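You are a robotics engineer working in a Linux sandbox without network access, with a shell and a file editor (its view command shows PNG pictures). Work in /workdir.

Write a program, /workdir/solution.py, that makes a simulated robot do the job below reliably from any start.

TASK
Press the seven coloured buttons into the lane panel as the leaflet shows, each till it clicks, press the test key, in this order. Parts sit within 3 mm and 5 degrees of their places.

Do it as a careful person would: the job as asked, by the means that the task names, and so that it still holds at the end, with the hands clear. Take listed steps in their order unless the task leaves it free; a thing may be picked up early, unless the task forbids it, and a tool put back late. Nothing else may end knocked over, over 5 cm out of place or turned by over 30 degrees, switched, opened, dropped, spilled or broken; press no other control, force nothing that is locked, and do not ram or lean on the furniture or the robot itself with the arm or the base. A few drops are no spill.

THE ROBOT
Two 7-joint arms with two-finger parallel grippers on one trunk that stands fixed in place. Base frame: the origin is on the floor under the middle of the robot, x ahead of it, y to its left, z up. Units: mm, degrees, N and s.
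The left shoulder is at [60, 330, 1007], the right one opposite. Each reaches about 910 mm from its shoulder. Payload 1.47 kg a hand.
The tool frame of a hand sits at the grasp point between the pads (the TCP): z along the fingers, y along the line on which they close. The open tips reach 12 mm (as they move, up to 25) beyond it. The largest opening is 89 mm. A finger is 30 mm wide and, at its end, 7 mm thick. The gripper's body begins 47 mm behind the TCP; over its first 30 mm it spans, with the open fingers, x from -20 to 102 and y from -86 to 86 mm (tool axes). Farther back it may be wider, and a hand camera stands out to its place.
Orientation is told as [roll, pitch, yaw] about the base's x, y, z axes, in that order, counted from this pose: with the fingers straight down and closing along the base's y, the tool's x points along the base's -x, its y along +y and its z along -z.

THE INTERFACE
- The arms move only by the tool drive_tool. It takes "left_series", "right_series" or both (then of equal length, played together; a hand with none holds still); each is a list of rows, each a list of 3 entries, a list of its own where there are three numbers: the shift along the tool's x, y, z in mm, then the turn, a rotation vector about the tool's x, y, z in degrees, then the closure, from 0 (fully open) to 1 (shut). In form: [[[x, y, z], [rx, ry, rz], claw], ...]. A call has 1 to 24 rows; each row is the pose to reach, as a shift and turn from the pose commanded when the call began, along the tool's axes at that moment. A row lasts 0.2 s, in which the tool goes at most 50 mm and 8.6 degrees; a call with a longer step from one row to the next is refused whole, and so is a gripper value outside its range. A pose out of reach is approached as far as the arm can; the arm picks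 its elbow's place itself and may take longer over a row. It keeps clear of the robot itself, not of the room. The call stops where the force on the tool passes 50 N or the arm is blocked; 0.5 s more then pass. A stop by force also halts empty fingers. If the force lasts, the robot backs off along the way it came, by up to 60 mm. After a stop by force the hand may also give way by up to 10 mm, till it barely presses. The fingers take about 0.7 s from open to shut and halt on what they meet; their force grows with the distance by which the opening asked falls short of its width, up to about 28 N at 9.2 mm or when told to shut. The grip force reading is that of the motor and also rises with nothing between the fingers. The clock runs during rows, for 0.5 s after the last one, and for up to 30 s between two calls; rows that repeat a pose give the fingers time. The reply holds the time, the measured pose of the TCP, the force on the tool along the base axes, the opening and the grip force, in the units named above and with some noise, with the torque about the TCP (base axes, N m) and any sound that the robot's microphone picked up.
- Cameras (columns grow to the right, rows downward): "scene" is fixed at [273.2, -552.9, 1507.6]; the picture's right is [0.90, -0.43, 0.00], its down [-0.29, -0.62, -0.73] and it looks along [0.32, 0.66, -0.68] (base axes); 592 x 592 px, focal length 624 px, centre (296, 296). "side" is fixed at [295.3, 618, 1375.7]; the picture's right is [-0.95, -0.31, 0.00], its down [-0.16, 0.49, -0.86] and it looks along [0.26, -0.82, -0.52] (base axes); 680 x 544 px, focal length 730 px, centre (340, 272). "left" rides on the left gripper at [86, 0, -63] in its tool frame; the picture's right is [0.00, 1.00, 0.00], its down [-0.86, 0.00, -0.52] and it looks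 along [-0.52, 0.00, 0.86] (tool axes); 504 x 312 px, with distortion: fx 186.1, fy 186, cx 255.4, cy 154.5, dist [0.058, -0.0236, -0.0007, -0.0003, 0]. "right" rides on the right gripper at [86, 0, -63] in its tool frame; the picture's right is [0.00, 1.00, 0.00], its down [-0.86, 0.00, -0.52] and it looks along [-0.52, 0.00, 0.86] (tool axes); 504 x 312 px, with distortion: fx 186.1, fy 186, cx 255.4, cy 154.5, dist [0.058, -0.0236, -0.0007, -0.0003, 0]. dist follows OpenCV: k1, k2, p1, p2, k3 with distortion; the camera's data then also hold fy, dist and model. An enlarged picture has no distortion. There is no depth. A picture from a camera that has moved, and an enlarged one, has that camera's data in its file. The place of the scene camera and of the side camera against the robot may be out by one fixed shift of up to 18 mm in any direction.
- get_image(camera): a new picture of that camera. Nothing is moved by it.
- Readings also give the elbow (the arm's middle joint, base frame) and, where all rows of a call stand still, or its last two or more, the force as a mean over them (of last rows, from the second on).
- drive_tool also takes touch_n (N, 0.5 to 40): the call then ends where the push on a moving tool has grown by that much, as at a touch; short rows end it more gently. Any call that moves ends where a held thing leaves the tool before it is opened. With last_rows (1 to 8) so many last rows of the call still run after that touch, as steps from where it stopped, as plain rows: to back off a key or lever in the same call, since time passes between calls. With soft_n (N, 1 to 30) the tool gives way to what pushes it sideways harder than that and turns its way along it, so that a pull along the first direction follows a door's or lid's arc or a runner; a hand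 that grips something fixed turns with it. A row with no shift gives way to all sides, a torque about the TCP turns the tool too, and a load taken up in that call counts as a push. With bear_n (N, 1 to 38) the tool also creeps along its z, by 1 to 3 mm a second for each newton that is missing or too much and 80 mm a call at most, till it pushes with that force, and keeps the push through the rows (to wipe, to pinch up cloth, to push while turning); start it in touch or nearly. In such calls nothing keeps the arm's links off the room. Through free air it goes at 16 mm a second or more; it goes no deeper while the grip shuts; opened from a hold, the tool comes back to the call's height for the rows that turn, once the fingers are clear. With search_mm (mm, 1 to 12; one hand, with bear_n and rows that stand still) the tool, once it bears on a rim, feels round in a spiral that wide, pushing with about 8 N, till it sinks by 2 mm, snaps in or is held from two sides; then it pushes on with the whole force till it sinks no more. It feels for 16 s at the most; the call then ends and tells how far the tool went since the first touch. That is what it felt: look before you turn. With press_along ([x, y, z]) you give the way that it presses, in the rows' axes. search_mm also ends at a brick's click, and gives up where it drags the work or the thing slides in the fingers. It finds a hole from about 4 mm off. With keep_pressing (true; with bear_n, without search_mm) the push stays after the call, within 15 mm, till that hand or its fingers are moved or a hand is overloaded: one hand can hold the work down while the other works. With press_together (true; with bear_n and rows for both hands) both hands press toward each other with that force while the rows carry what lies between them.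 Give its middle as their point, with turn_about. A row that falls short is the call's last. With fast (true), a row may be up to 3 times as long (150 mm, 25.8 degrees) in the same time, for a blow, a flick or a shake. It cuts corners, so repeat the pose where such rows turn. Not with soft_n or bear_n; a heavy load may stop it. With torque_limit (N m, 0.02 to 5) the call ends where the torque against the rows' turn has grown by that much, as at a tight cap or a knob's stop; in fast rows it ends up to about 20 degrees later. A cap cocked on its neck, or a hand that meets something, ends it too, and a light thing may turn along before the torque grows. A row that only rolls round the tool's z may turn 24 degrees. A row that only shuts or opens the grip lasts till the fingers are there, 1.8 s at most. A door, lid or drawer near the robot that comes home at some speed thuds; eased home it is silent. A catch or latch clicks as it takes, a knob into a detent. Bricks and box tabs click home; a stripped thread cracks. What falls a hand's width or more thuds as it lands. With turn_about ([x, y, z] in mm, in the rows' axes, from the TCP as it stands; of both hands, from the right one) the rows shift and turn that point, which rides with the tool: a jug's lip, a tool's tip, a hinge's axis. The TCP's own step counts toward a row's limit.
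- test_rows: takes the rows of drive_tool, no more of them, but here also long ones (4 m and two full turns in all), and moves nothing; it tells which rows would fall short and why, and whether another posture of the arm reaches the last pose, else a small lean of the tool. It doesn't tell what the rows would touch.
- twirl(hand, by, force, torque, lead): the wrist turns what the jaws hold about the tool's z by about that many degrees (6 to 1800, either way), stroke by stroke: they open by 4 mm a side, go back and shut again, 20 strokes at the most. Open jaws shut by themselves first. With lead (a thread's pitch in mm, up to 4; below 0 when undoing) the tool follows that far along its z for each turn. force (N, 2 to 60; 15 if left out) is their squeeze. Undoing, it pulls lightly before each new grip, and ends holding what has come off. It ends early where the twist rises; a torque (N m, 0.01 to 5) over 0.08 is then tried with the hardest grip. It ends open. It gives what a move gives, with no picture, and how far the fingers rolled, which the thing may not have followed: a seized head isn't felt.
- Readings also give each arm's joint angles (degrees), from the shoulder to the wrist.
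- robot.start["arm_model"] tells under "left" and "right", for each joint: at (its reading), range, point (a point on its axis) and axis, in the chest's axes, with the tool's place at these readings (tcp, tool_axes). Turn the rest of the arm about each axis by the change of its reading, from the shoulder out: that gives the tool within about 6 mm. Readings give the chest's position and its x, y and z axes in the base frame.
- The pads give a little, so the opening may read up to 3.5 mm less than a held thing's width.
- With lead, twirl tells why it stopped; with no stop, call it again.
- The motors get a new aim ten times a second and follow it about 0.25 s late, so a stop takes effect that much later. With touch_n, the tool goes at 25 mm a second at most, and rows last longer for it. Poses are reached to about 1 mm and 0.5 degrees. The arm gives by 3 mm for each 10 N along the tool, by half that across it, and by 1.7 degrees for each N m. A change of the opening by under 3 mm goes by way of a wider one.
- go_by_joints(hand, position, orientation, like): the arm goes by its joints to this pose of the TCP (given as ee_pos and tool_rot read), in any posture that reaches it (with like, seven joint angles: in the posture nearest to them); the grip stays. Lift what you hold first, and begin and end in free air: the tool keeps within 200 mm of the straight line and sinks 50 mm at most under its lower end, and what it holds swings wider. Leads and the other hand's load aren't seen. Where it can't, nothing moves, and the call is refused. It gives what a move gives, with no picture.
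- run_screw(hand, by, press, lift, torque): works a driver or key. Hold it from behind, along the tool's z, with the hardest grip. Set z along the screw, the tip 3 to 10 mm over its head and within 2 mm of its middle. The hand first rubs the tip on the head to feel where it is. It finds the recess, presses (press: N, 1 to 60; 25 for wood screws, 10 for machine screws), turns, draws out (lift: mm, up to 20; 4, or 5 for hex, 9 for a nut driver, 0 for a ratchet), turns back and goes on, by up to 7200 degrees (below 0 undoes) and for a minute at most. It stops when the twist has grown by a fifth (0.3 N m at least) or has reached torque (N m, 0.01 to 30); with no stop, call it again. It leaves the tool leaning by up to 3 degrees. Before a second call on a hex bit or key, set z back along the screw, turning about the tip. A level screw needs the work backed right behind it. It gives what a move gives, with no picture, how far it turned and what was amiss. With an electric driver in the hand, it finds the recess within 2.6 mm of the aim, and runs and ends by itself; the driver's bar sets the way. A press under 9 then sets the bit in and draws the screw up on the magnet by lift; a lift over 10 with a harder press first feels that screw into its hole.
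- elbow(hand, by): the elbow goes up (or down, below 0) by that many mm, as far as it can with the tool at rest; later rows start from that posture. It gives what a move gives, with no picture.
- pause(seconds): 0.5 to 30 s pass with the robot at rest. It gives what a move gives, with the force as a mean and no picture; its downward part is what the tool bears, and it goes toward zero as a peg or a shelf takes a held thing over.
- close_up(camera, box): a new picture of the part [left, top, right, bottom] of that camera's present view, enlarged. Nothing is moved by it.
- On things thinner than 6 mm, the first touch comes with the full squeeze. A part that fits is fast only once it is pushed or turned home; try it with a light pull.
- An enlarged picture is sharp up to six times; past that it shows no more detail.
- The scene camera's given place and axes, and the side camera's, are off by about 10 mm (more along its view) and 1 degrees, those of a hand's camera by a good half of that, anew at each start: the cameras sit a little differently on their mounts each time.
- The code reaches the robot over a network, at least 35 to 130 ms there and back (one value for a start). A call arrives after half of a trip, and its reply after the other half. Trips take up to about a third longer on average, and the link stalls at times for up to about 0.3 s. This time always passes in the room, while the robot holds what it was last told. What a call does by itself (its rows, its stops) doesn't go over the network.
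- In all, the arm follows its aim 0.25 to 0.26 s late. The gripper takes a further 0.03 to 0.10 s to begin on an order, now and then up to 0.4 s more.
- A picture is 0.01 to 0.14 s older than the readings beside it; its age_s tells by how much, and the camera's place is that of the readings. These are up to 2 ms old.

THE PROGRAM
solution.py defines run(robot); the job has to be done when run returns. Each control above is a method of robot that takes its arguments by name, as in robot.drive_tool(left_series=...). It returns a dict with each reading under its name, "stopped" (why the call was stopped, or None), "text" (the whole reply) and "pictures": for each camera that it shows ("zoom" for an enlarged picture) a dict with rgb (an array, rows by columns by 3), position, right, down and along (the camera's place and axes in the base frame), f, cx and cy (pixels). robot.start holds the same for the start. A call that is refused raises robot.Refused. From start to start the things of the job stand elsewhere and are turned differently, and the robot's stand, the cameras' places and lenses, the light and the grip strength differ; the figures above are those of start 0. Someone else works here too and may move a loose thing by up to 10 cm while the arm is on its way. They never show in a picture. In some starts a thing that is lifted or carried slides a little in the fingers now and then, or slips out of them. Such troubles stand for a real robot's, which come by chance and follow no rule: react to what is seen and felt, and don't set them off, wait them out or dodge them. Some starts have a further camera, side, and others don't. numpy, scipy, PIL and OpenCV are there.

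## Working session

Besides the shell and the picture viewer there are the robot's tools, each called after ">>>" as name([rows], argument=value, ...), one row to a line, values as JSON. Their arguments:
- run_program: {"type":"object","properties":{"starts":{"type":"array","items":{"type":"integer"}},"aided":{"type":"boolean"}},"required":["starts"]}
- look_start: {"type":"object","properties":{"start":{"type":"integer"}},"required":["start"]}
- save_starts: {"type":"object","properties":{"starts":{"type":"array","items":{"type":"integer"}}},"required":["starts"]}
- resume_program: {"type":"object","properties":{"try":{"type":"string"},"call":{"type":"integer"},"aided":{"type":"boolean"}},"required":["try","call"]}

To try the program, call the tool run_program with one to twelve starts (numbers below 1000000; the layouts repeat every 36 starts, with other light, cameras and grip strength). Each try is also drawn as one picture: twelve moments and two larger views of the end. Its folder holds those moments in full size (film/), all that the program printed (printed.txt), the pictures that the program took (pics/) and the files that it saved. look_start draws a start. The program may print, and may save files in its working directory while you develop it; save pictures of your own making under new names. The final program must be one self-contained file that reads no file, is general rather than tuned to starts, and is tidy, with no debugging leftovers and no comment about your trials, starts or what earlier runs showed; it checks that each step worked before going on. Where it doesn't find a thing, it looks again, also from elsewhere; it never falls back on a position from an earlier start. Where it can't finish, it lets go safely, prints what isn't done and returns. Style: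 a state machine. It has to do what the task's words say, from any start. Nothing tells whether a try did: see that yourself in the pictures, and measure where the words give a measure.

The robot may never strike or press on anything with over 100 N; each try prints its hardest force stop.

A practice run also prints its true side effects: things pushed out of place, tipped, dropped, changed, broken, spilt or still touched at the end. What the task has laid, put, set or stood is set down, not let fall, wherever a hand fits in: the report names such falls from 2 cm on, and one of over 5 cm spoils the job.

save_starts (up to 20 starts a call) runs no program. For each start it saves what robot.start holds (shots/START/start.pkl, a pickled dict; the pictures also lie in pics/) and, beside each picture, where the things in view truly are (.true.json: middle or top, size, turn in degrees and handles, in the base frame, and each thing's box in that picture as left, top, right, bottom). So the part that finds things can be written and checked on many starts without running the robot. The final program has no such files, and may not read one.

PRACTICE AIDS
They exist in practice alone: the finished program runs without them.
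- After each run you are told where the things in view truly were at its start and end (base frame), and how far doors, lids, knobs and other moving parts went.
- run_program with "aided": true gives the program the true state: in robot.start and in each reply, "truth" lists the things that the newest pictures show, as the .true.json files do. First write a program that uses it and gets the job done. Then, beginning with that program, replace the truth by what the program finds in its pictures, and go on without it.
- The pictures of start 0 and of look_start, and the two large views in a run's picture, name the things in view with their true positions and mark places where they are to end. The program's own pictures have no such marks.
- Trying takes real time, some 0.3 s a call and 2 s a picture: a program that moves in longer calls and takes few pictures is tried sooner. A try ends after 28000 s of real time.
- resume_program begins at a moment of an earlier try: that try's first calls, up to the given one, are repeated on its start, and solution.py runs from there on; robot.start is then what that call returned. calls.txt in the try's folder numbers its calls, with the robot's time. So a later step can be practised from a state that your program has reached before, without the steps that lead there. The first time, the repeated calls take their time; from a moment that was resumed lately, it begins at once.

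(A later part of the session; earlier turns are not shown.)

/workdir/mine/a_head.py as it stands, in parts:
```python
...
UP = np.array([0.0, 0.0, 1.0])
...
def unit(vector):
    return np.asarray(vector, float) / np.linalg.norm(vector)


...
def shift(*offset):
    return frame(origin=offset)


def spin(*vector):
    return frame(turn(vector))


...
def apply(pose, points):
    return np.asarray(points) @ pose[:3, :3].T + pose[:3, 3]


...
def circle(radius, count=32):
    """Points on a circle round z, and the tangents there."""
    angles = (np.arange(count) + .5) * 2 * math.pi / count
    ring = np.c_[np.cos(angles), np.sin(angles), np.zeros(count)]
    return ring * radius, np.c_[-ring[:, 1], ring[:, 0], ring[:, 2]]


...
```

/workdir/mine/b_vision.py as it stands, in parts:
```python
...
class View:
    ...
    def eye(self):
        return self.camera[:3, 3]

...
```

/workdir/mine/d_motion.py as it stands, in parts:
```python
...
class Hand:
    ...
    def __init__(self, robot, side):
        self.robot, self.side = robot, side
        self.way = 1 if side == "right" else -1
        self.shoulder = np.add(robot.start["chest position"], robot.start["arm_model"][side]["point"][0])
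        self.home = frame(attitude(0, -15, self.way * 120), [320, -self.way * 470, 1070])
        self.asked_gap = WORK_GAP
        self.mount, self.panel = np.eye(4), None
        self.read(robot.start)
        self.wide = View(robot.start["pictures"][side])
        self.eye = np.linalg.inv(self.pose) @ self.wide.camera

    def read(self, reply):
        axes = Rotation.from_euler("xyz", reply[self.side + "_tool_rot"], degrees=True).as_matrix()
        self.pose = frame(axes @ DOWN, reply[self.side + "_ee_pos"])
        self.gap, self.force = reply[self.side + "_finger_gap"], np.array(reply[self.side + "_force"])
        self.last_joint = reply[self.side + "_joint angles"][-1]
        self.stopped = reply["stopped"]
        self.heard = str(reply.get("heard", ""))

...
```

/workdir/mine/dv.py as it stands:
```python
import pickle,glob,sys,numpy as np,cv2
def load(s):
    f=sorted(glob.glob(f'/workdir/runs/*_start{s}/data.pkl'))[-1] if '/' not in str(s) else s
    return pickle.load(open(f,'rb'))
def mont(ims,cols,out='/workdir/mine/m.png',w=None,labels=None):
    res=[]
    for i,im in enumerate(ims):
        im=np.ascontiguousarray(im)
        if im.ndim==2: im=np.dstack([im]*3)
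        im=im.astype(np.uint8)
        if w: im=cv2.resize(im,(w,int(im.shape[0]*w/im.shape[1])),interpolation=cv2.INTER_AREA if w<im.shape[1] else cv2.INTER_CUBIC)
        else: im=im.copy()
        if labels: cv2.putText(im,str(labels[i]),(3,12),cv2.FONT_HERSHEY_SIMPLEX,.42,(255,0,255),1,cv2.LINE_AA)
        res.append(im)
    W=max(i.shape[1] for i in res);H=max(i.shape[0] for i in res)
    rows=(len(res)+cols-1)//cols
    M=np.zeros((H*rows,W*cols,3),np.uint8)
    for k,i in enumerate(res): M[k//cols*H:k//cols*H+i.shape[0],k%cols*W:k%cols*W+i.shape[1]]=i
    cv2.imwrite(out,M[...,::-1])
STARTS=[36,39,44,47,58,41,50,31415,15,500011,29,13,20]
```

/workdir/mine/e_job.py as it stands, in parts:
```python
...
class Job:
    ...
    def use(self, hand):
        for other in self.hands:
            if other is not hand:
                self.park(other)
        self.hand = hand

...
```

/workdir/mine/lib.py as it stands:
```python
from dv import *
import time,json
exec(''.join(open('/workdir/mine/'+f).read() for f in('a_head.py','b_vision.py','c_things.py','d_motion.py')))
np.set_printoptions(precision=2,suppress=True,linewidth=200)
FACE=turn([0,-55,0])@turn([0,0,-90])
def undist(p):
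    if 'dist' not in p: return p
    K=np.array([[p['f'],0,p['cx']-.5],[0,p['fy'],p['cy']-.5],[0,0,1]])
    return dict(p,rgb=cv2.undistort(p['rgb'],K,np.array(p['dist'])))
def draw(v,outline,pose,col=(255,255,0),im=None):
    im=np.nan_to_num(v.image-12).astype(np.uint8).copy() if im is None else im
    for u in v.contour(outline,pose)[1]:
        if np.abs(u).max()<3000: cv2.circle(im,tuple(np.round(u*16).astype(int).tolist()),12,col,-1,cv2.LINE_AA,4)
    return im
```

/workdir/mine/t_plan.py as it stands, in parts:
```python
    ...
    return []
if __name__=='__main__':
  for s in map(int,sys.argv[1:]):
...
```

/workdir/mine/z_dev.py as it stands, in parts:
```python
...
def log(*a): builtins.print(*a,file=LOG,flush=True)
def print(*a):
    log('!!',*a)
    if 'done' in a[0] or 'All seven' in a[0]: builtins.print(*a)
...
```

>>> run_program(starts=[39,40,41,43,44,47,50,58], aided=true)

```text
start 39: the program ran to its end; ended at 571 s after 352 calls; force stops 0; side effects: none; picture: runs/013_start39/film.png
truly, at the start (base frame, mm): red lane button middle [663.0, -189.0, 752.0], turned -138.0 degrees; white lane button middle [441.0, 73.0, 758.0], turned -32.0 degrees; green lane button middle [494.0, 105.0, 758.0], turned -43.0 degrees; yellow lane button middle [366.0, 61.0, 758.0], turned 80.0 degrees; blue lane button middle [431.0, -178.0, 758.0], turned 147.0 degrees; black lane button middle [623.0, -9.0, 758.0], turned -129.0 degrees; orange lane button middle [367.0, -139.0, 758.0], turned 115.0 degrees; test key middle [542.0, 110.0, 811.0], slid to -0.0 (shut 0.0, open 3.0); button holder middle [496.0, -70.0, 752.0], turned -90.0 degrees
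truly, at the end (base frame, mm): red lane button middle [579.0, 290.0, 858.0], turned 117.0 degrees; white lane button middle [579.0, 230.0, 858.0], turned -47.0 degrees; green lane button middle [579.0, 170.0, 858.0], turned -108.0 degrees; yellow lane button middle [579.0, 110.0, 858.0], turned 80.0 degrees; blue lane button middle [545.0, 290.0, 809.0], turned 132.0 degrees; black lane button middle [545.0, 230.0, 809.0], turned -128.0 degrees; orange lane button middle [545.0, 170.0, 809.0], turned 105.0 degrees; test key middle [542.0, 110.0, 811.0], slid to -0.0 (shut 0.0, open 3.0); divider plate middle [506.0, 470.0, 792.0], turned 0.0 degrees; divider plate middle [506.0, 506.0, 792.0], turned 0.0 degrees; divider plate middle [506.0, 542.0, 792.0], turned 0.0 degrees; divider plate middle [506.0, 578.0, 792.0], turned 0.0 degrees; fork hood middle [536.0, -490.0, 768.0], turned -90.0 degrees; plate holder middle [506.0, 525.0, 758.0], turned -90.0 degrees; scrap tray middle [606.0, -375.0, 755.0], turned -90.0 degrees
truly, parts that move: test key slides from 0 (shut) to 3 (open) mm: -0 at the start, -0 to 3 on the way, -0 at the end
All seven buttons clicked home and the test key is pressed.

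start 40: the program ran to its end; ended at 718 s after 426 calls; force stops 0; side effects: none; picture: runs/013_start40/film.png
truly, at the start (base frame, mm): red lane button middle [405.0, 27.0, 758.0], turned -139.0 degrees; white lane button middle [525.0, -10.0, 758.0], turned -5.0 degrees; green lane button middle [376.0, -37.0, 758.0], turned -68.0 degrees; yellow lane button middle [493.0, 87.0, 758.0], turned -157.0 degrees; blue lane button middle [671.0, -99.0, 758.0], turned -86.0 degrees; black lane button middle [584.0, -221.0, 758.0], turned 29.0 degrees; orange lane button middle [348.0, -134.0, 758.0], turned -94.0 degrees; test key middle [542.0, 60.0, 811.0], slid to -0.0 (shut 0.0, open 3.0); button holder middle [496.0, -120.0, 752.0], turned -90.0 degrees; divider plate middle [506.0, 420.0, 792.0], turned 0.0 degrees
truly, at the end (base frame, mm): red lane button middle [579.0, 240.0, 858.0], turned -123.0 degrees; white lane button middle [579.0, 180.0, 858.0], turned -33.0 degrees; green lane button middle [579.0, 120.0, 858.0], turned -77.0 degrees; yellow lane button middle [579.0, 60.0, 858.0], turned 145.0 degrees; blue lane button middle [545.0, 240.0, 809.0], turned -88.0 degrees; black lane button middle [545.0, 180.0, 809.0], turned 23.0 degrees; orange lane button middle [545.0, 120.0, 809.0], turned -98.0 degrees; test key middle [542.0, 60.0, 811.0], slid to -0.0 (shut 0.0, open 3.0); divider plate middle [506.0, 456.0, 792.0], turned 0.0 degrees; divider plate middle [506.0, 492.0, 792.0], turned 0.0 degrees; divider plate middle [506.0, 420.0, 792.0], turned 0.0 degrees; divider plate middle [506.0, 528.0, 792.0], turned 0.0 degrees; plate holder middle [506.0, 475.0, 758.0], turned -90.0 degrees; fork hood middle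 [536.0, -540.0, 768.0], turned -90.0 degrees; scrap tray middle [606.0, -425.0, 755.0], turned -90.0 degrees; square pot middle [516.0, 720.0, 785.0], turned -90.0 degrees
truly, parts that move: test key slides from 0 (shut) to 3 (open) mm: -0 at the start, -0 to 3 on the way, -0 at the end
All seven buttons clicked home and the test key is pressed.

start 41: the program ran to its end; ended at 669 s after 429 calls; force stops 0; side effects: none; picture: runs/013_start41/film.png
truly, at the start (base frame, mm): red lane button middle [485.0, -273.0, 758.0], turned -21.0 degrees; white lane button middle [601.0, -178.0, 763.0], turned -2.0 degrees; green lane button middle [499.0, -18.0, 758.0], turned -16.0 degrees; yellow lane button middle [473.0, -82.0, 758.0], turned -95.0 degrees; blue lane button middle [354.0, -159.0, 758.0], turned 5.0 degrees; black lane button middle [352.0, -208.0, 758.0], turned 110.0 degrees; orange lane button middle [641.0, -87.0, 758.0], turned -169.0 degrees; test key middle [542.0, 10.0, 811.0], slid to -0.0 (shut 0.0, open 3.0); button holder middle [492.0, -175.0, 752.0], turned -93.0 degrees; divider plate middle [506.0, 370.0, 792.0], turned 0.0 degrees; divider plate middle [506.0, 406.0, 792.0], turned 0.0 degrees
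truly, at the end (base frame, mm): red lane button middle [579.0, 190.0, 858.0], turned -35.0 degrees; white lane button middle [579.0, 130.0, 858.0], turned 21.0 degrees; green lane button middle [579.0, 70.0, 858.0], turned -91.0 degrees; yellow lane button middle [579.0, 10.0, 858.0], turned -92.0 degrees; blue lane button middle [544.0, 190.0, 809.0], turned 39.0 degrees; black lane button middle [545.0, 130.0, 809.0], turned 112.0 degrees; orange lane button middle [545.0, 70.0, 809.0], turned -140.0 degrees; test key middle [542.0, 10.0, 811.0], slid to -0.0 (shut 0.0, open 3.0); divider plate middle [506.0, 478.0, 792.0], turned 0.0 degrees; divider plate middle [506.0, 442.0, 792.0], turned 0.0 degrees; divider plate middle [506.0, 406.0, 792.0], turned 0.0 degrees; divider plate middle [506.0, 370.0, 792.0], turned 0.0 degrees; plate holder middle [506.0, 425.0, 758.0], turned -90.0 degrees; fork hood middle [536.0, -590.0, 768.0], turned -90.0 degrees; square pot middle [516.0, 670.0, 785.0], turned -90.0 degrees; scrap tray middle [606.0, -475.0, 755.0], turned -90.0 degrees
truly, parts that move: test key slides from 0 (shut) to 3 (open) mm: -0 at the start, -0 to 2.2 on the way, -0 at the end
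All seven buttons clicked home and the test key is pressed.

start 43: the program ran to its end; ended at 643 s after 427 calls; force stops 0; side effects: none; picture: runs/013_start43/film.png
truly, at the start (base frame, mm): red lane button middle [380.0, 184.0, 758.0], turned -36.0 degrees; white lane button middle [506.0, 353.0, 758.0], turned -146.0 degrees; green lane button middle [747.0, 291.0, 758.0], turned 11.0 degrees; yellow lane button middle [422.0, 81.0, 758.0], turned 51.0 degrees; blue lane button middle [682.0, 264.0, 758.0], turned -60.0 degrees; black lane button middle [454.0, 348.0, 758.0], turned 54.0 degrees; orange lane button middle [623.0, 87.0, 758.0], turned -131.0 degrees; test key middle [592.0, 360.0, 811.0], slid to -0.0 (shut 0.0, open 3.0)
truly, at the end (base frame, mm): red lane button middle [629.0, 540.0, 858.0], turned 68.0 degrees; white lane button middle [629.0, 480.0, 858.0], turned -131.0 degrees; green lane button middle [629.0, 420.0, 858.0], turned -7.0 degrees; yellow lane button middle [629.0, 360.0, 858.0], turned 85.0 degrees; blue lane button middle [595.0, 540.0, 809.0], turned -25.0 degrees; black lane button middle [595.0, 480.0, 809.0], turned 42.0 degrees; orange lane button middle [595.0, 420.0, 809.0], turned -96.0 degrees; test key middle [592.0, 360.0, 811.0], slid to -0.0 (shut 0.0, open 3.0); divider plate middle [556.0, 720.0, 792.0], turned 0.0 degrees
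truly, parts that move: test key slides from 0 (shut) to 3 (open) mm: -0 at the start, -0 to 3 on the way, -0 at the end
All seven buttons clicked home and the test key is pressed.

start 44: the program ran to its end; ended at 579 s after 362 calls; force stops 0; side effects: none; picture: runs/013_start44/film.png
truly, at the start (base frame, mm): red lane button middle [573.0, -166.0, 758.0], turned -89.0 degrees; white lane button middle [504.0, 55.0, 758.0], turned 159.0 degrees; green lane button middle [458.0, 110.0, 758.0], turned -11.0 degrees; yellow lane button middle [712.0, -169.0, 758.0], turned -113.0 degrees; blue lane button middle [741.0, -78.0, 752.0], turned 97.0 degrees; black lane button middle [689.0, 9.0, 758.0], turned 5.0 degrees; orange lane button middle [513.0, 135.0, 758.0], turned 2.0 degrees; test key middle [592.0, 110.0, 811.0], slid to -0.0 (shut 0.0, open 3.0)
truly, at the end (base frame, mm): red lane button middle [629.0, 290.0, 858.0], turned -71.0 degrees; white lane button middle [629.0, 230.0, 858.0], turned 148.0 degrees; green lane button middle [629.0, 170.0, 858.0], turned -19.0 degrees; yellow lane button middle [629.0, 110.0, 858.0], turned -114.0 degrees; blue lane button middle [595.0, 290.0, 809.0], turned 29.0 degrees; black lane button middle [595.0, 230.0, 809.0], turned 8.0 degrees; orange lane button middle [595.0, 170.0, 809.0], turned 5.0 degrees; test key middle [592.0, 110.0, 811.0], slid to -0.0 (shut 0.0, open 3.0); divider plate middle [556.0, 470.0, 792.0], turned 0.0 degrees; divider plate middle [556.0, 506.0, 792.0], turned 0.0 degrees; divider plate middle [556.0, 542.0, 792.0], turned 0.0 degrees; divider plate middle [556.0, 578.0, 792.0], turned 0.0 degrees; fork hood middle [586.0, -490.0,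 768.0], turned -90.0 degrees; plate holder middle [556.0, 525.0, 758.0], turned -90.0 degrees
truly, parts that move: test key slides from 0 (shut) to 3 (open) mm: -0 at the start, -0 to 3 on the way, -0 at the end
All seven buttons clicked home and the test key is pressed.

start 47: the program ran to its end; ended at 678 s after 452 calls; force stops 1, the hardest at 59 N; side effects: none; picture: runs/013_start47/film.png
truly, at the start (base frame, mm): red lane button middle [414.0, 51.0, 758.0], turned -165.0 degrees; white lane button middle [632.0, -50.0, 758.0], turned -71.0 degrees; green lane button middle [760.0, -43.0, 758.0], turned -25.0 degrees; yellow lane button middle [350.0, -156.0, 758.0], turned -23.0 degrees; blue lane button middle [564.0, 47.0, 758.0], turned 171.0 degrees; black lane button middle [402.0, 112.0, 758.0], turned -7.0 degrees; orange lane button middle [641.0, 5.0, 758.0], turned -130.0 degrees; test key middle [542.0, 110.0, 811.0], slid to -0.0 (shut 0.0, open 3.0); button holder middle [496.0, -70.0, 752.0], turned -90.0 degrees
truly, at the end (base frame, mm): red lane button middle [579.0, 290.0, 858.0], turned -150.0 degrees; white lane button middle [579.0, 230.0, 858.0], turned 6.0 degrees; green lane button middle [760.0, -43.0, 758.0], turned -25.0 degrees; yellow lane button middle [350.0, -156.0, 758.0], turned -23.0 degrees; blue lane button middle [564.0, 47.0, 758.0], turned 171.0 degrees; black lane button middle [402.0, 112.0, 758.0], turned -7.0 degrees; orange lane button middle [641.0, 5.0, 758.0], turned -130.0 degrees; test key middle [542.0, 110.0, 811.0], slid to -0.0 (shut 0.0, open 3.0); divider plate middle [506.0, 470.0, 792.0], turned 0.0 degrees; divider plate middle [506.0, 506.0, 792.0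], turned 0.0 degrees; divider plate middle [506.0, 542.0, 792.0], turned 0.0 degrees; divider plate middle [506.0, 578.0, 792.0], turned 0.0 degrees; fork hood middle [536.0, -490.0, 768.0], turned -90.0 degrees; plate holder middle [506.0, 525.0, 758.0], turned -90.0 degrees; scrap tray middle [606.0, -375.0, 755.0], turned -90.0 degrees
truly, parts that move: test key slides from 0 (shut) to 3 (open) mm: -0 at the start, -0 to -0 on the way, -0 at the end
Not done: the green button, the yellow button, the blue button, the black button, the orange button, the test key

start 50: the program ran to its end; ended at 471 s after 282 calls; force stops 0; side effects: none; picture: runs/013_start50/film.png
truly, at the start (base frame, mm): red lane button middle [421.0, -146.0, 764.0], turned 163.0 degrees; white lane button middle [656.0, -142.0, 758.0], turned -158.0 degrees; green lane button middle [355.0, -75.0, 758.0], turned -91.0 degrees; yellow lane button middle [654.0, -198.0, 758.0], turned 83.0 degrees; blue lane button middle [358.0, 49.0, 758.0], turned 100.0 degrees; black lane button middle [518.0, -216.0, 758.0], turned 31.0 degrees; orange lane button middle [493.0, 23.0, 758.0], turned -91.0 degrees; test key middle [542.0, 60.0, 811.0], slid to -0.0 (shut 0.0, open 3.0); button holder middle [496.0, -120.0, 752.0], turned -90.0 degrees; divider plate middle [506.0, 420.0, 792.0], turned 0.0 degrees; divider plate middle [506.0, 456.0, 792.0], turned 0.0 degrees
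truly, at the end (base frame, mm): red lane button middle [579.0, 240.0, 858.0], turned 154.0 degrees; white lane button middle [579.0, 180.0, 858.0], turned -145.0 degrees; green lane button middle [579.0, 120.0, 858.0], turned -91.0 degrees; yellow lane button middle [579.0, 60.0, 858.0], turned 86.0 degrees; blue lane button middle [545.0, 240.0, 809.0], turned 96.0 degrees; black lane button middle [545.0, 180.0, 809.0], turned 47.0 degrees; orange lane button middle [545.0, 120.0, 809.0], turned 178.0 degrees; test key middle [542.0, 60.0, 811.0], slid to -0.0 (shut 0.0, open 3.0); divider plate middle [506.0, 456.0, 792.0], turned 0.0 degrees; divider plate middle [506.0, 492.0, 792.0], turned 0.0 degrees; divider plate middle [506.0, 420.0, 792.0], turned 0.0 degrees; divider plate middle [506.0, 528.0, 792.0], turned 0.0 degrees; plate holder middle [506.0, 475.0, 758.0], turned -90.0 degrees; fork hood middle [536.0, -540.0, 768.0], turned -90.0 degrees; scrap tray middle [606.0, -425.0, 755.0], turned -90.0 degrees; square pot middle [516.0, 720.0, 785.0], turned -90.0 degrees
truly, parts that move: test key slides from 0 (shut) to 3 (open) mm: -0 at the start, -0 to 2.2 on the way, -0 at the end
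All seven buttons clicked home and the test key is pressed.

start 58: the program ran to its end; ended at 604 s after 432 calls; force stops 0; side effects: none; picture: runs/013_start58/film.png
truly, at the start (base frame, mm): red lane button middle [531.0, 137.0, 759.0], turned -71.0 degrees; white lane button middle [630.0, -20.0, 758.0], turned 167.0 degrees; green lane button middle [404.0, -51.0, 758.0], turned -115.0 degrees; yellow lane button middle [332.0, 78.0, 758.0], turned -27.0 degrees; blue lane button middle [646.0, 120.0, 758.0], turned 60.0 degrees; black lane button middle [334.0, 146.0, 758.0], turned -89.0 degrees; orange lane button middle [595.0, 121.0, 758.0], turned -147.0 degrees; test key middle [542.0, 210.0, 811.0], slid to -0.0 (shut 0.0, open 3.0); divider plate middle [506.0, 570.0, 792.0], turned 0.0 degrees; button holder middle [496.0, 30.0, 752.0], turned -90.0 degrees
truly, at the end (base frame, mm): red lane button middle [448.0, 303.0, 758.0], turned 46.0 degrees; white lane button middle [630.0, -20.0, 758.0], turned 167.0 degrees; green lane button middle [404.0, -51.0, 758.0], turned -115.0 degrees; yellow lane button middle [332.0, 78.0, 758.0], turned -27.0 degrees; blue lane button middle [646.0, 120.0, 758.0], turned 60.0 degrees; black lane button middle [334.0, 146.0, 758.0], turned -89.0 degrees; orange lane button middle [595.0, 121.0, 758.0], turned -147.0 degrees; test key middle [542.0, 210.0, 811.0], slid to -0.0 (shut 0.0, open 3.0); divider plate middle [506.0, 570.0, 792.0], turned 0.0 degrees; divider plate middle [506.0, 606.0, 792.0], turned 0.0 degrees; fork hood middle [536.0, -390.0, 768.0], turned -90.0 degrees; divider plate middle [506.0, 642.0, 792.0], turned 0.0 degrees; divider plate middle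 [506.0, 678.0, 792.0], turned 0.0 degrees; plate holder middle [506.0, 625.0, 758.0], turned -90.0 degrees
truly, parts that move: test key slides from 0 (shut) to 3 (open) mm: -0 at the start, -0 to -0 on the way, -0 at the end
Not done: the red button, the white button, the green button, the yellow button, the blue button, the black button, the orange button, the test key
```

```bash
cd /workdir/mine && cat > sm.py <<'E'
import sys,glob,re,collections
for f in sorted(glob.glob(f'/workdir/runs/{sys.argv[1]}_*/log.txt')):
    L=open(f).read().split('\n'); print('==',f.split('/')[-2],L[-2][:80])
    ev=[];call=''
    for l in L:
        if l.startswith('['): call=l.split()[0][1:]; st=l.split()[2]
        if l.startswith('!!') and 'All seven' not in l: ev.append(call+':'+l[3:].replace(' button','').replace(' the ',' ')[:60])
        elif l.strip().startswith('call '): ev.append('<'+l.strip()[5:].replace('drive_tool','').replace('stopped in row','r')[:90]+'>')
        elif l.startswith('[') and st in('set_down','put_aside','check_hole'): ev.append(call+':'+st)
        elif 'feel 5 True' in l and st=='insert': ev.append('rim')
        elif 'Traceback' in l: ev.append('CRASH '+L[-4])
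    print('  ',' | '.join(ev)[:int(sys.argv[2]) if len(sys.argv)>2 else 900])
    b=[l for l in L if l.startswith('   board')]
    if b and len(sys.argv)>3: print(b[0][:90])
E
python sm.py 013 1100 b
```

```text
== 013_start39 END 570.8 calls 352 real 553 cpu 104
   96:set_down | 123:set_down | rim | rim | rim | rim
   board [229.7 -95.6 131.9] 13 true [256.2 -71.9 133. ] -78.0 holder [496.6 -70.9 752. ] 
== 013_start40 END 717.8 calls 426 real 748 cpu 191
   rim | rim | rim | 181:choose: there is no way to take yellow | 215:choose: there is no way to take yellow | 264:set_down | 355:locate: right hand did not get through (None)
   board [ 250.6 -104.7  131.9] -4 true [278.3 -90.4 133.2] -94.0 holder [ 496.4 -119.9  7
== 013_start41 END 668.6 calls 429 real 688 cpu 156
   113:choose: there is no way to take white | 152:grasp: right hand did not get through (None) | 157:recover: right hand did not get through (None) | 228:choose: there is no way to take green | 346:check_hole
   board [ 226.2 -166.1  131.9] -2 true [ 255.7 -162.1  133.2] -92.0 holder [ 491.6 -174.6
== 013_start43 END 642.7 calls 427 real 635 cpu 135
   217:locate: black is not in sight | 259:locate: black is not in sight | 323:set_down | 346:set_down
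   board [ 257.8 -133.6  131.9] -1 true [ 288.2 -137.6  132.4] -91.0 holder [544.9 180.8 7
== 013_start44 END 578.7 calls 362 real 572 cpu 111
   206:carry: there is no way on with blue | 211:put_aside | 229:set_down | 256:set_down | rim
   board [ 226.2 -119.8  131.9] 13 true [ 252.3 -102.2  133. ] -78.0 holder [546.2 -69.  7
== 013_start47 END 677.6 calls 452 real 690 cpu 180
   83:approach: red is no longer where it was | <163  r 10 (right hand): the force on the tool passed its limit at 59 N (the readings are f> | 161:carry: right hand did not get through (stopped in row 10 (ri | 165:put_aside | 167:set_down | 205:choose: there is no way to take green | 240:choose: there is no way to take green | 278:choose: there is no way to take green | 312:choose: there is no way to take green | 346:choose: there is no way to take green | 380:choose: there is no way to take green | 414:choose: there is no way to take green | 448:choose: there is no way to take green | 448:Not done: green, yellow, blue, black, orange, test key
   board [214.9 -51.8 131.9] 11 true [248.3   9.2 132.5] -85.0 holder [496.1 -69.9 752.5] 
== 013_start50 END 471.4 calls 282 real 480 cpu 90
   
   board [218.9 -78.6 131.9] -2 true [246.8 -64.7 133. ] -92.0 holder [ 497.  -119.1  752.
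== 013_start58 END 604.3 calls 432 real 693 cpu 164
   106:set_down | 146:set_down | 154:locate: red is not in sight | 200:locate: red is not in sight | 247:locate: red is not in sight | 290:locate: red is not in sight | 332:locate: red is not in sight | 374:locate: red is not in sight | 417:locate: red is not in sight | 429:Not done: red, white, green, yellow, blue, black, orange, te
   board [ 213.1 -184.3  131.9] 0 true [ 242.2 -169.9  133.1] -90.0 holder [495.6  31.2 75
```

```bash
cd /workdir/mine && cat > lg.sh <<'E'
#!/bin/bash
# lg.sh run start from to
awk -v a=$3 -v b=$4 '/^\[/{c=substr($1,2)+0} c>=a&&c<=b' /workdir/runs/$1_start$2/log.txt | cut -c1-${5:-210}
E
chmod +x lg.sh; ./lg.sh 013 58 60 200 330; echo; ./lg.sh 013 47 140 205; echo; ./lg.sh 013 41 100 160
```

```text
[77 94s] locate red right tries 0
     best_sighting black 0.2 [590.  -21.3 750.7] tilt 76 101
     best_sighting black 0.42 [300.9 269.9 735.8] tilt 127 180
     best_sighting red 0.88 [530.8 138.2 758.1] tilt 151 167
     tests failed {'r the arm would meet the other arm': 1}
   err [-0.2  1.2 -0.9] tilt 151
   cpu 9
[90 127s] choose red right tries 1
   plan right follow 2 cost 16 take [545.5 133.9 785.6  30.6  20.9 289.6] put [382.3 276.6 773.7  25.5 -25.5 135. ] grip [12.1  0.  29.1]
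   cpu 10
[91 127s] approach red right tries 1
     best_sighting red 0.87 [530.6 138.3 758.2] tilt 151 168
   err [-0.4  1.3 -0.8] tilt 151
[95 147s] grasp red right tries 1
     feel 5 False rest [1.  0.  0.4] F [-0.2 -0.3  0.4]  
   gap 15.4 grip [12.4  0.  28.3]
[103 159s] carry red right tries 1
[106 167s] set_down red right tries 1
     in_fingers 0.74 [13.  -1.2 27.5] exp [12.4  0.  28.3] true [12.4 -0.2 27.1] swivel 1.6
     feel 2.5 True rest [ 4.3  1.  -6.6] F [ 1.8 -0.7 -0.7]  
[114 180s] locate red right tries 1
     best_sighting red 0.83 [393.7 285.6 751.9] tilt 90 49
   err [-1.3  0.6 -0.1] tilt 90
[118 183s] choose red right tries 2
   plan left follow 1 cost -15 take [ 401.8  295.   771.9  -22.7   19.6 -229.2] put [ 386.9  301.1  770.3   -0.   -60.  -180. ] grip [-0.8  0.  23.5]
[122 195s] locate red left tries 2
     best_sighting red 0.84 [394.7 285.7 752. ] tilt 90 49
     tests failed {'l joint 2, 4 at its end ': 5}
   err [-0.3  0.7  0. ] tilt 90
[131 200s] choose red left tries 3
   plan left follow 1 cost -15 take [ 402.9  295.   772.   -22.5   19.9 -228.5] put [ 386.9  301.1  770.3   -0.   -60.  -180. ] grip [-0.8  0.  23.5]
[132 200s] approach red left tries 3
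     best_sighting red 0.8 [394.2 285.9 751.5] tilt 90 50
   err [-0.8  0.9 -0.5] tilt 90
[135 208s] grasp red left tries 3
     feel 5 False rest [ 0.4  1.2 -0.4] F [-0.5  0.3  1.1]  
   gap 23.6 grip [ 0.3  0.  23.3]
[144 222s] carry red left tries 3
[146 227s] set_down red left tries 3
     in_fingers 0.95 [-0.4 -0.5 29.6] exp [ 0.3  0.  23.3] true [-1.5 -0.4 23.8] swivel 20.6
     feel 2.5 True rest [ 3.1  0.8 -3.1] F [0.7 0.2 0.1]  
[154 241s] locate red left tries 3
     best_sighting None 0.3 [430.9 297.4 756.8] tilt 123 119
     best_sighting green 0.15 [ 427.3 -119.8  761.1] tilt 13 86
     best_sighting black 0.22 [ 642.2 -102.2  739.6] tilt 97 -79
     tests failed {"l the arm would meet the robot's body": 3}
!! locate: the red button is not in sight
[169 256s] recover red left tries 5
[171 261s] survey red left tries 5
     tests failed {"l the arm would meet the robot's body": 1}
   board [ 213.1 -184.3  131.9] 0 true [ 242.2 -169.9  133.1] -90.0 holder [496.   31.3 751.9] 0 [496.0, 30.0, 752.0]
   spots [('orange', 1.14, [603, 122]), ('yellow', 1.13, [329, 81]), ('black', 1.04, [334, 150]), ('white', 1.04, [640, -22]), ('green', 0.99, [403, -49]), ('blue', 0.92, [654, 121]), ('white', 0.7, [447, 304]), ('black', 0.59, [296, 58]), ('black', 0.51, [575, -104]), ('black', 0.51, [277, 194]), ('black', 0.44, [522, 285]), ('
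   cpu 9
[200 288s] locate red left tries 5
     best_sighting None 0.85 [448.3 304.4 756.1] tilt 179 -97
     best_sighting None 0.33 [310.1  64.5 752. ] tilt 90 -171
     best_sighting black 0.2 [ 566.8 -102.7  739.9] tilt 100 -79
     tests failed {"l the arm would meet the robot's body": 5}
!! locate: the red button is not in sight

[144 213s] advance red right tries 3
[144 213s] locate white right tries 0
     best_sighting white 0.73 [630.9 -50.3 758.5] tilt 0 0
   err [-1.1 -0.3  0.5] tilt 0
[148 220s] choose white right tries 1
   plan right follow 0 cost -4 take [630.9 -50.3 787.    0.    0.  195. ] put [555.5 230.7 874.6   0.  -55.  150. ] grip [-0.   0.  28.5]
[149 220s] approach white right tries 1
     best_sighting white 0.73 [631.  -50.  758.1] tilt 0 0
   err [-1.   0.   0.1] tilt 0
[152 230s] grasp white right tries 1
     feel 5 False rest [ 0.3  0.5 -0.4] F [0.8 0.1 0.1]  
   gap 23.6 grip [ 0.8  0.  28.4]
[161 244s] carry white right tries 1
     call 163 drive_tool stopped in row 10 (right hand): the force on the tool passed its limit at 59 N (the readings are from after th heard None
!! carry: the right hand did not get through (stopped in row 10 (right hand): the force on the tool passed its limit at 59 N (the readings are from after the stop); the commanded pose is now the measured one)
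[163 247s] recover white right tries 2
[165 250s] put_aside white right tries 2
[167 256s] set_down white right tries 2
     in_fingers 0.71 [ 1.3 -0.7 28.3] exp [ 0.8  0.  28.4] true [ 1.4  0.3 28. ] swivel 1.2
     feel 2.5 True rest [  3.1  -0.5 -21.3] F [-0.5  1.3 -0.4]  
[175 268s] locate white right tries 2
     best_sighting white 0.7 [406.9 201.8 758.4] tilt 0 0
   err [-1.1  0.8  0.4] tilt 0
[179 271s] choose white right tries 3
   plan right follow 0 cost -15 take [406.9 201.8 786.9   0.    0.  120. ] put [555.5 230.7 874.6   0.  -55.  120. ] grip [-0.   0.  28.5]
[180 271s] approach white right tries 3
     best_sighting white 0.73 [407.1 201.8 758.2] tilt 0 0
   err [-0.9  0.8  0.2] tilt 0
[183 284s] grasp white right tries 3
     feel 5 False rest [-0.5 -0.7  0.1] F [0.  1.3 0.7]  
   gap 23.4 grip [-0.6  0.  28. ]
[190 296s] carry white right tries 3
[192 299s] insert white right tries 3
     in_fingers 0.74 [-0.2 -0.4 27.3] exp [-0.6 -0.  28. ] true [-1.1 -0.3 28.2] swivel 0.6
     feel 5 False rest [-0.8  0.4 -0.5] F [ 0.9 -0.7  1. ]  ('hole', array([ 0.7, -0.2, 10.5]))
     feel 16 True rest [ 0.1 -0.2 -6. ] F [-0.7 -0.6 -0.7] snap ('hole', array([-0.1, -0.1,  0. ]))
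[201 315s] advance white right tries 3
[201 315s] locate green right tries 0
     best_sighting green 0.89 [759.6 -41.9 758.4] tilt 0 0
   err [-0.4  1.1  0.4] tilt 0
[205 321s] choose green right tries 1
!! choose: there is no way to take the green button
[205 321s] recover green right tries 2

[100 137s] insert red right tries 1
     in_fingers 0.81 [-0.4 -0.8 27.8] exp [-0.6 -0.  27.7] true [-0.2 -0.5 28.2] swivel 0.8
     feel 5 False rest [-0.2 -0.4  0.6] F [0.4 0.7 0.7]  ('hole', array([-0.4, -0.3,  9.4]))
     feel 16 True rest [-0.3  0.3 -6. ] F [1.3 0.9 0.1] snap ('hole', array([-0.,  0., -0.]))
[109 153s] advance red right tries 1
[109 153s] locate white right tries 0
     best_sighting white 0.85 [ 601.  -178.5  765.9] tilt 15 125
   err [ 0.  -0.5  2.9] tilt 5
[113 157s] choose white right tries 1
!! choose: there is no way to take the white button
[113 157s] recover white right tries 2
[116 175s] survey white right tries 2
   board [ 226.2 -166.1  131.9] -2 true [ 255.7 -162.1  133.2] -92.0 holder [ 491.6 -174.7  751.8] -3 [492.0, -175.0, 752.0]
   spots [('white', 1.24, [616, -178]), ('orange', 1.19, [651, -88]), ('yellow', 1.05, [476, -80]), ('green', 0.97, [501, -15]), ('blue', 0.95, [352, -160]), ('black', 0.88, [351, -210]), ('black', 0.78, [521, 
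   cpu 8
[144 201s] locate white right tries 2
     best_sighting white 0.74 [ 600.8 -178.6  764.7] tilt 4 -41
   err [-0.2 -0.6  1.7] tilt 5
[148 213s] choose white right tries 3
   plan right follow 0 cost -9 take [ 602.2 -179.8  793.1    2.5    2.9  145.5] put [555.8 130.7 874.    0.1 -55.1 134.9] grip [-0.   0.  28.5]
[149 213s] approach white right tries 3
     best_sighting white 0.8 [ 600.5 -177.9  763.2] tilt 5 -7
   err [-0.5  0.1  0.2] tilt 5
[152 223s] grasp white right tries 3
     feel 5 False rest [ -3.9  -0.8 -14.2] F [0.1 0.1 0.6]  
!! grasp: the right hand did not get through (None)
[157 229s] recover white right tries 4
!! recover: the right hand did not get through (None)
[160 233s] recover white right tries 5
```

```bash
cd /workdir/mine && cat > jl.py <<'E'
import pickle,sys,numpy as np
np.set_printoptions(precision=0,suppress=True,linewidth=200)
J=pickle.load(open(f'/workdir/runs/{sys.argv[1]}_start{sys.argv[2]}/joints.pkl','rb'))
for j in J:
    if int(sys.argv[3])<=j[0]<=int(sys.argv[4]):
        if j[1]=='fail': print(j[0],'FAIL',j[2],j[3],j[4][-1])
        else: print(j[0],j[1][:2],j[2][0],np.array(j[3]),np.array(j[4]),np.array(j[5]),np.array(j[6]))
E
python jl.py 013 47 148 176; echo; python jl.py 013 41 140 164; ls ../runs/013_start47/film
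```

```text
151 dr r [-123.  -50.  136.   81.   36.   64.   22.] [631. -49. 827.] [  0.   0. 165.] [ 228. -142. 1166.]
153 dr r [-124.  -50.  138.   81.   36.   62.   22.] [631. -50. 816.] [  0.   0. 165.] [ 229. -144. 1163.]
154 dr r [-125.  -50.  138.   81.   36.   63.   22.] [631. -50. 817.] [  0.  -0. 165.] [ 229. -146. 1167.]
155 dr r [-125.  -50.  138.   81.   36.   63.   22.] [631. -50. 817.] [  0.  -0. 165.] [ 229. -146. 1167.]
156 dr r [-125.  -52.  139.   82.   38.   59.   20.] [631. -50. 787.] [ -0.   0. 165.] [ 232. -140. 1153.]
157 dr r [-124.  -53.  138.   82.   38.   60.   21.] [630. -50. 786.] [  0.   0. 165.] [ 235. -138. 1151.]
158 dr r [-125.  -53.  138.   81.   38.   60.   21.] [631. -50. 786.] [  0.  -0. 165.] [ 235. -137. 1152.]
159 dr r [-124.  -53.  138.   82.   38.   60.   21.] [630. -49. 786.] [  0.   0. 165.] [ 233. -139. 1152.]
160 dr r [-124.  -53.  138.   82.   38.   60.   21.] [630. -49. 786.] [  0.   0. 165.] [ 233. -139. 1152.]
161 dr r [-123.  -50.  136.   82.   36.   63.   22.] [630. -50. 821.] [  0.   0. 165.] [ 226. -139. 1170.]
163 dr r [-97. -44. 127. 101.  26.  32.  22.] [601.  36. 869.] [   4.   27. -177.] [ 129. -109. 1197.]
165 dr r [-91. -40. 121. 103.  23.  35.  24.] [582.  38. 904.] [   4.   27. -176.] [ 108. -122. 1213.]
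167 dr r [-98. -45. 146.  83.  27.  60. -18.] [407. 200. 827.] [   0.    0. -120.] [ 122.  -97. 1183.]
169 dr r [-98. -47. 146.  84.  29.  56. -20.] [407. 201. 801.] [   0.    1. -120.] [ 126.  -92. 1174.]
170 dr r [-98. -46. 146.  86.  29.  54. -20.] [407. 201. 801.] [   0.    2. -120.] [ 122.  -96. 1179.]
171 dr r [-97. -47. 146.  86.  29.  55. -20.] [406. 201. 801.] [   1.    2. -120.] [ 123.  -93. 1173.]
172 dr r [-97. -47. 145.  85.  30.  56. -19.] [407. 201. 801.] [   1.    2. -120.] [ 120.  -91. 1173.]
173 dr r [-97. -47. 145.  85.  30.  56. -19.] [408. 201. 801.] [   1.    2. -120.] [ 120.  -91. 1173.]
174 dr r [-97. -47. 145.  85.  30.  56. -19.] [408. 201. 801.] [   1.    2. -120.] [ 120.  -91. 1173.]
175 dr r [-96. -44. 143.  84.  28.  60. -19.] [407. 201. 840.] [   1.    2. -120.] [ 121. -101. 1189.]

143 dr r [ -40.    1.   21.  116. -157.  -51.   56.] [ 455. -371.  976.] [ 20.  11. -86.] [ 112. -351. 1301.]
147 dr r [ -20.   35.   14.  103. -137.  -44.  142.] [ 544. -227.  839.] [-36.  10. 173.] [ 261. -394. 1218.]
151 dr r [  21.   78.  -55.   24. -124.  -91.  147.] [ 603. -182.  832.] [  -4.   -1. -145.] [ 348. -264. 1042.]
153 dr r [  21.   78.  -55.   24. -124.  -91.  147.] [ 603. -182.  832.] [  -4.   -1. -145.] [ 348. -264. 1042.]
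154 dr r [  21.   78.  -55.   24. -124.  -91.  147.] [ 603. -182.  832.] [  -4.   -1. -145.] [ 348. -264. 1042.]
155 dr r [  21.   78.  -55.   24. -124.  -91.  147.] [ 603. -182.  832.] [  -4.   -1. -145.] [ 348. -264. 1042.]
156 dr r [  24.   82.  -67.   27. -113.  -91.  145.] [ 600. -180.  806.] [  -3.   -2. -145.] [ 346. -254. 1032.]
157 dr r [  23.   82.  -68.   24. -112.  -92.  146.] [ 600. -180.  804.] [  -3.   -2. -145.] [ 348. -260. 1027.]
159 dr r [  23.   82.  -68.   24. -112.  -92.  146.] [ 600. -180.  804.] [  -3.   -2. -145.] [ 348. -260. 1027.]
160 dr r [  25.   81.  -74.   27. -107.  -94.  144.] [ 600. -181.  825.] [  -3.   -2. -145.] [ 346. -255. 1039.]
162 dr r [  25.   81.  -74.   27. -107.  -94.  144.] [ 601. -181.  824.] [  -3.   -2. -145.] [ 346. -255. 1039.]
00_0s.png
01_24s.png
02_56s.png
03_82s.png
04_127s.png
05_166s.png
06_220s.png
07_281s.png
08_352s.png
09_436s.png
10_573s.png
11_678s.png
```

```bash
cd /workdir/mine && cat > sw.py <<'E'
from lib import *
import matplotlib; matplotlib.use('Agg'); import matplotlib.pyplot as plt
st=pickle.load(open('/workdir/shots/4/start.pkl','rb'))
def fk(side,q):
    m=st['arm_model'][side]; T=np.eye(4); pts=[]
    for p,a,at,qq in zip(m['point'],m['axis'],m['at'],q):
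        pts.append(apply(T,p)); T=T@shift(*p)@spin(*(np.array(a)*(qq-at)))@shift(*-np.array(p))
    return np.array(pts)+st['chest position']
def swivel(side,q):
    P=fk(side,q); n=unit(P[5]-P[0]); e=P[3]-P[0]; e=e-e@n*n; up=unit(UP-UP@n*n)
    return math.degrees(math.atan2(np.cross(up,e)@n,up@e))*(1 if side=='right' else -1)
if __name__=='__main__':
  fs=sorted(glob.glob(f'/workdir/runs/{sys.argv[1]}_*/joints.pkl'))[:8]
  fig,ax=plt.subplots(len(fs),1,figsize=(15,13))
  for f,a in zip(fs,ax):
    J=[j for j in pickle.load(open(f,'rb')) if j[1]!='fail']; x=[j[0] for j in J]
    for k,c in((0,'r'),(2,'m'),(4,'g'),(5,'c')): a.plot(x,[j[3][k] for j in J],c,lw=.8)
    a.plot(x,[swivel(j[2],j[3]) for j in J],'k',lw=1.6); a.plot([j[0] for j in J if j[2]=='left'],[170 for j in J if j[2]=='left'],'b.',ms=2); a.set_ylabel(f.split('/')[-2][4:]); a.grid(); a.set_ylim(-180,180)
  plt.tight_layout(); plt.savefig('m.png',dpi=90)
E
python sw.py 013
```

```text
Traceback (most recent call last):
  File "/workdir/mine/sw.py", line 2, in <module>
    import matplotlib; matplotlib.use('Agg'); import matplotlib.pyplot as plt
    ^^^^^^^^^^^^^^^^^
ModuleNotFoundError: No module named 'matplotlib'
```

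View /workdir/mine/m.png

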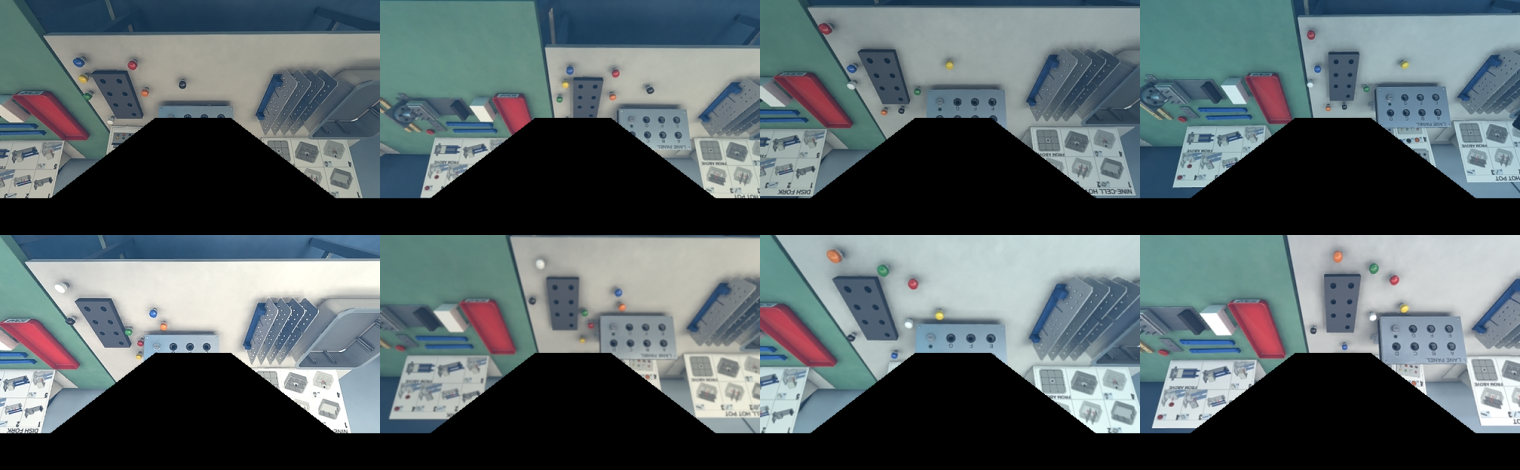

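View /workdir/runs/013_start47/film/06_220s.png

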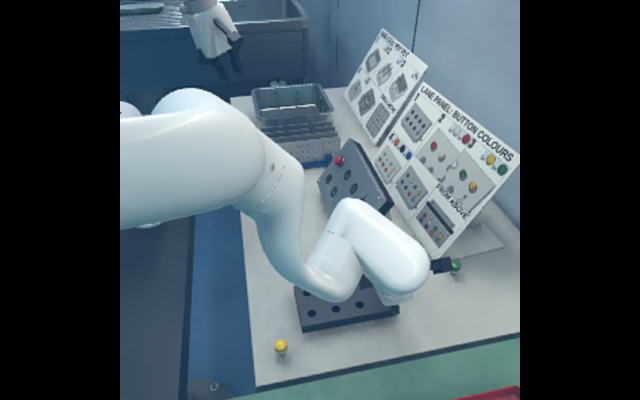

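```bash
cd /workdir/mine && python - <<'E'
s=open('sw.py').read()
s=s.replace("import matplotlib; matplotlib.use('Agg'); import matplotlib.pyplot as plt\n","")
s=s[:s.index("if __name__")]+'''if __name__=='__main__':
  fs=sorted(glob.glob(f'/workdir/runs/{sys.argv[1]}_*/joints.pkl'))[:8]; ims=[]
  for f in fs:
    J=[j for j in pickle.load(open(f,'rb')) if j[1]!='fail']; x=np.array([j[0] for j in J])*3; im=np.full((140,1400,3),255,np.uint8)
    for v in(-180,-90,0,90): cv2.line(im,(0,int(70-v*.38)),(1400,int(70-v*.38)),(0,0,0) if v==-180 else (210,210,210))
    for y,c,w in[([j[3][k] for j in J],c,1) for k,c in((0,(255,0,0)),(2,(255,150,0)),(4,(0,160,0)),(5,(0,180,255)))]+[([swivel(j[2],j[3]) for j in J],(0,0,0),2)]:
        cv2.polylines(im,[np.c_[x,70-np.array(y)*.38].astype(np.int32)],False,c,w,cv2.LINE_AA)
    for j in J:
        if j[2]=='left': cv2.circle(im,(j[0]*3,3),2,(0,0,255),-1)
    ims.append(im)
  mont(ims,1,labels=[f.split('/')[-2] for f in fs])
'''
open('sw.py','w').write(s)
E
python sw.py 013
```

```text
(no output)
```

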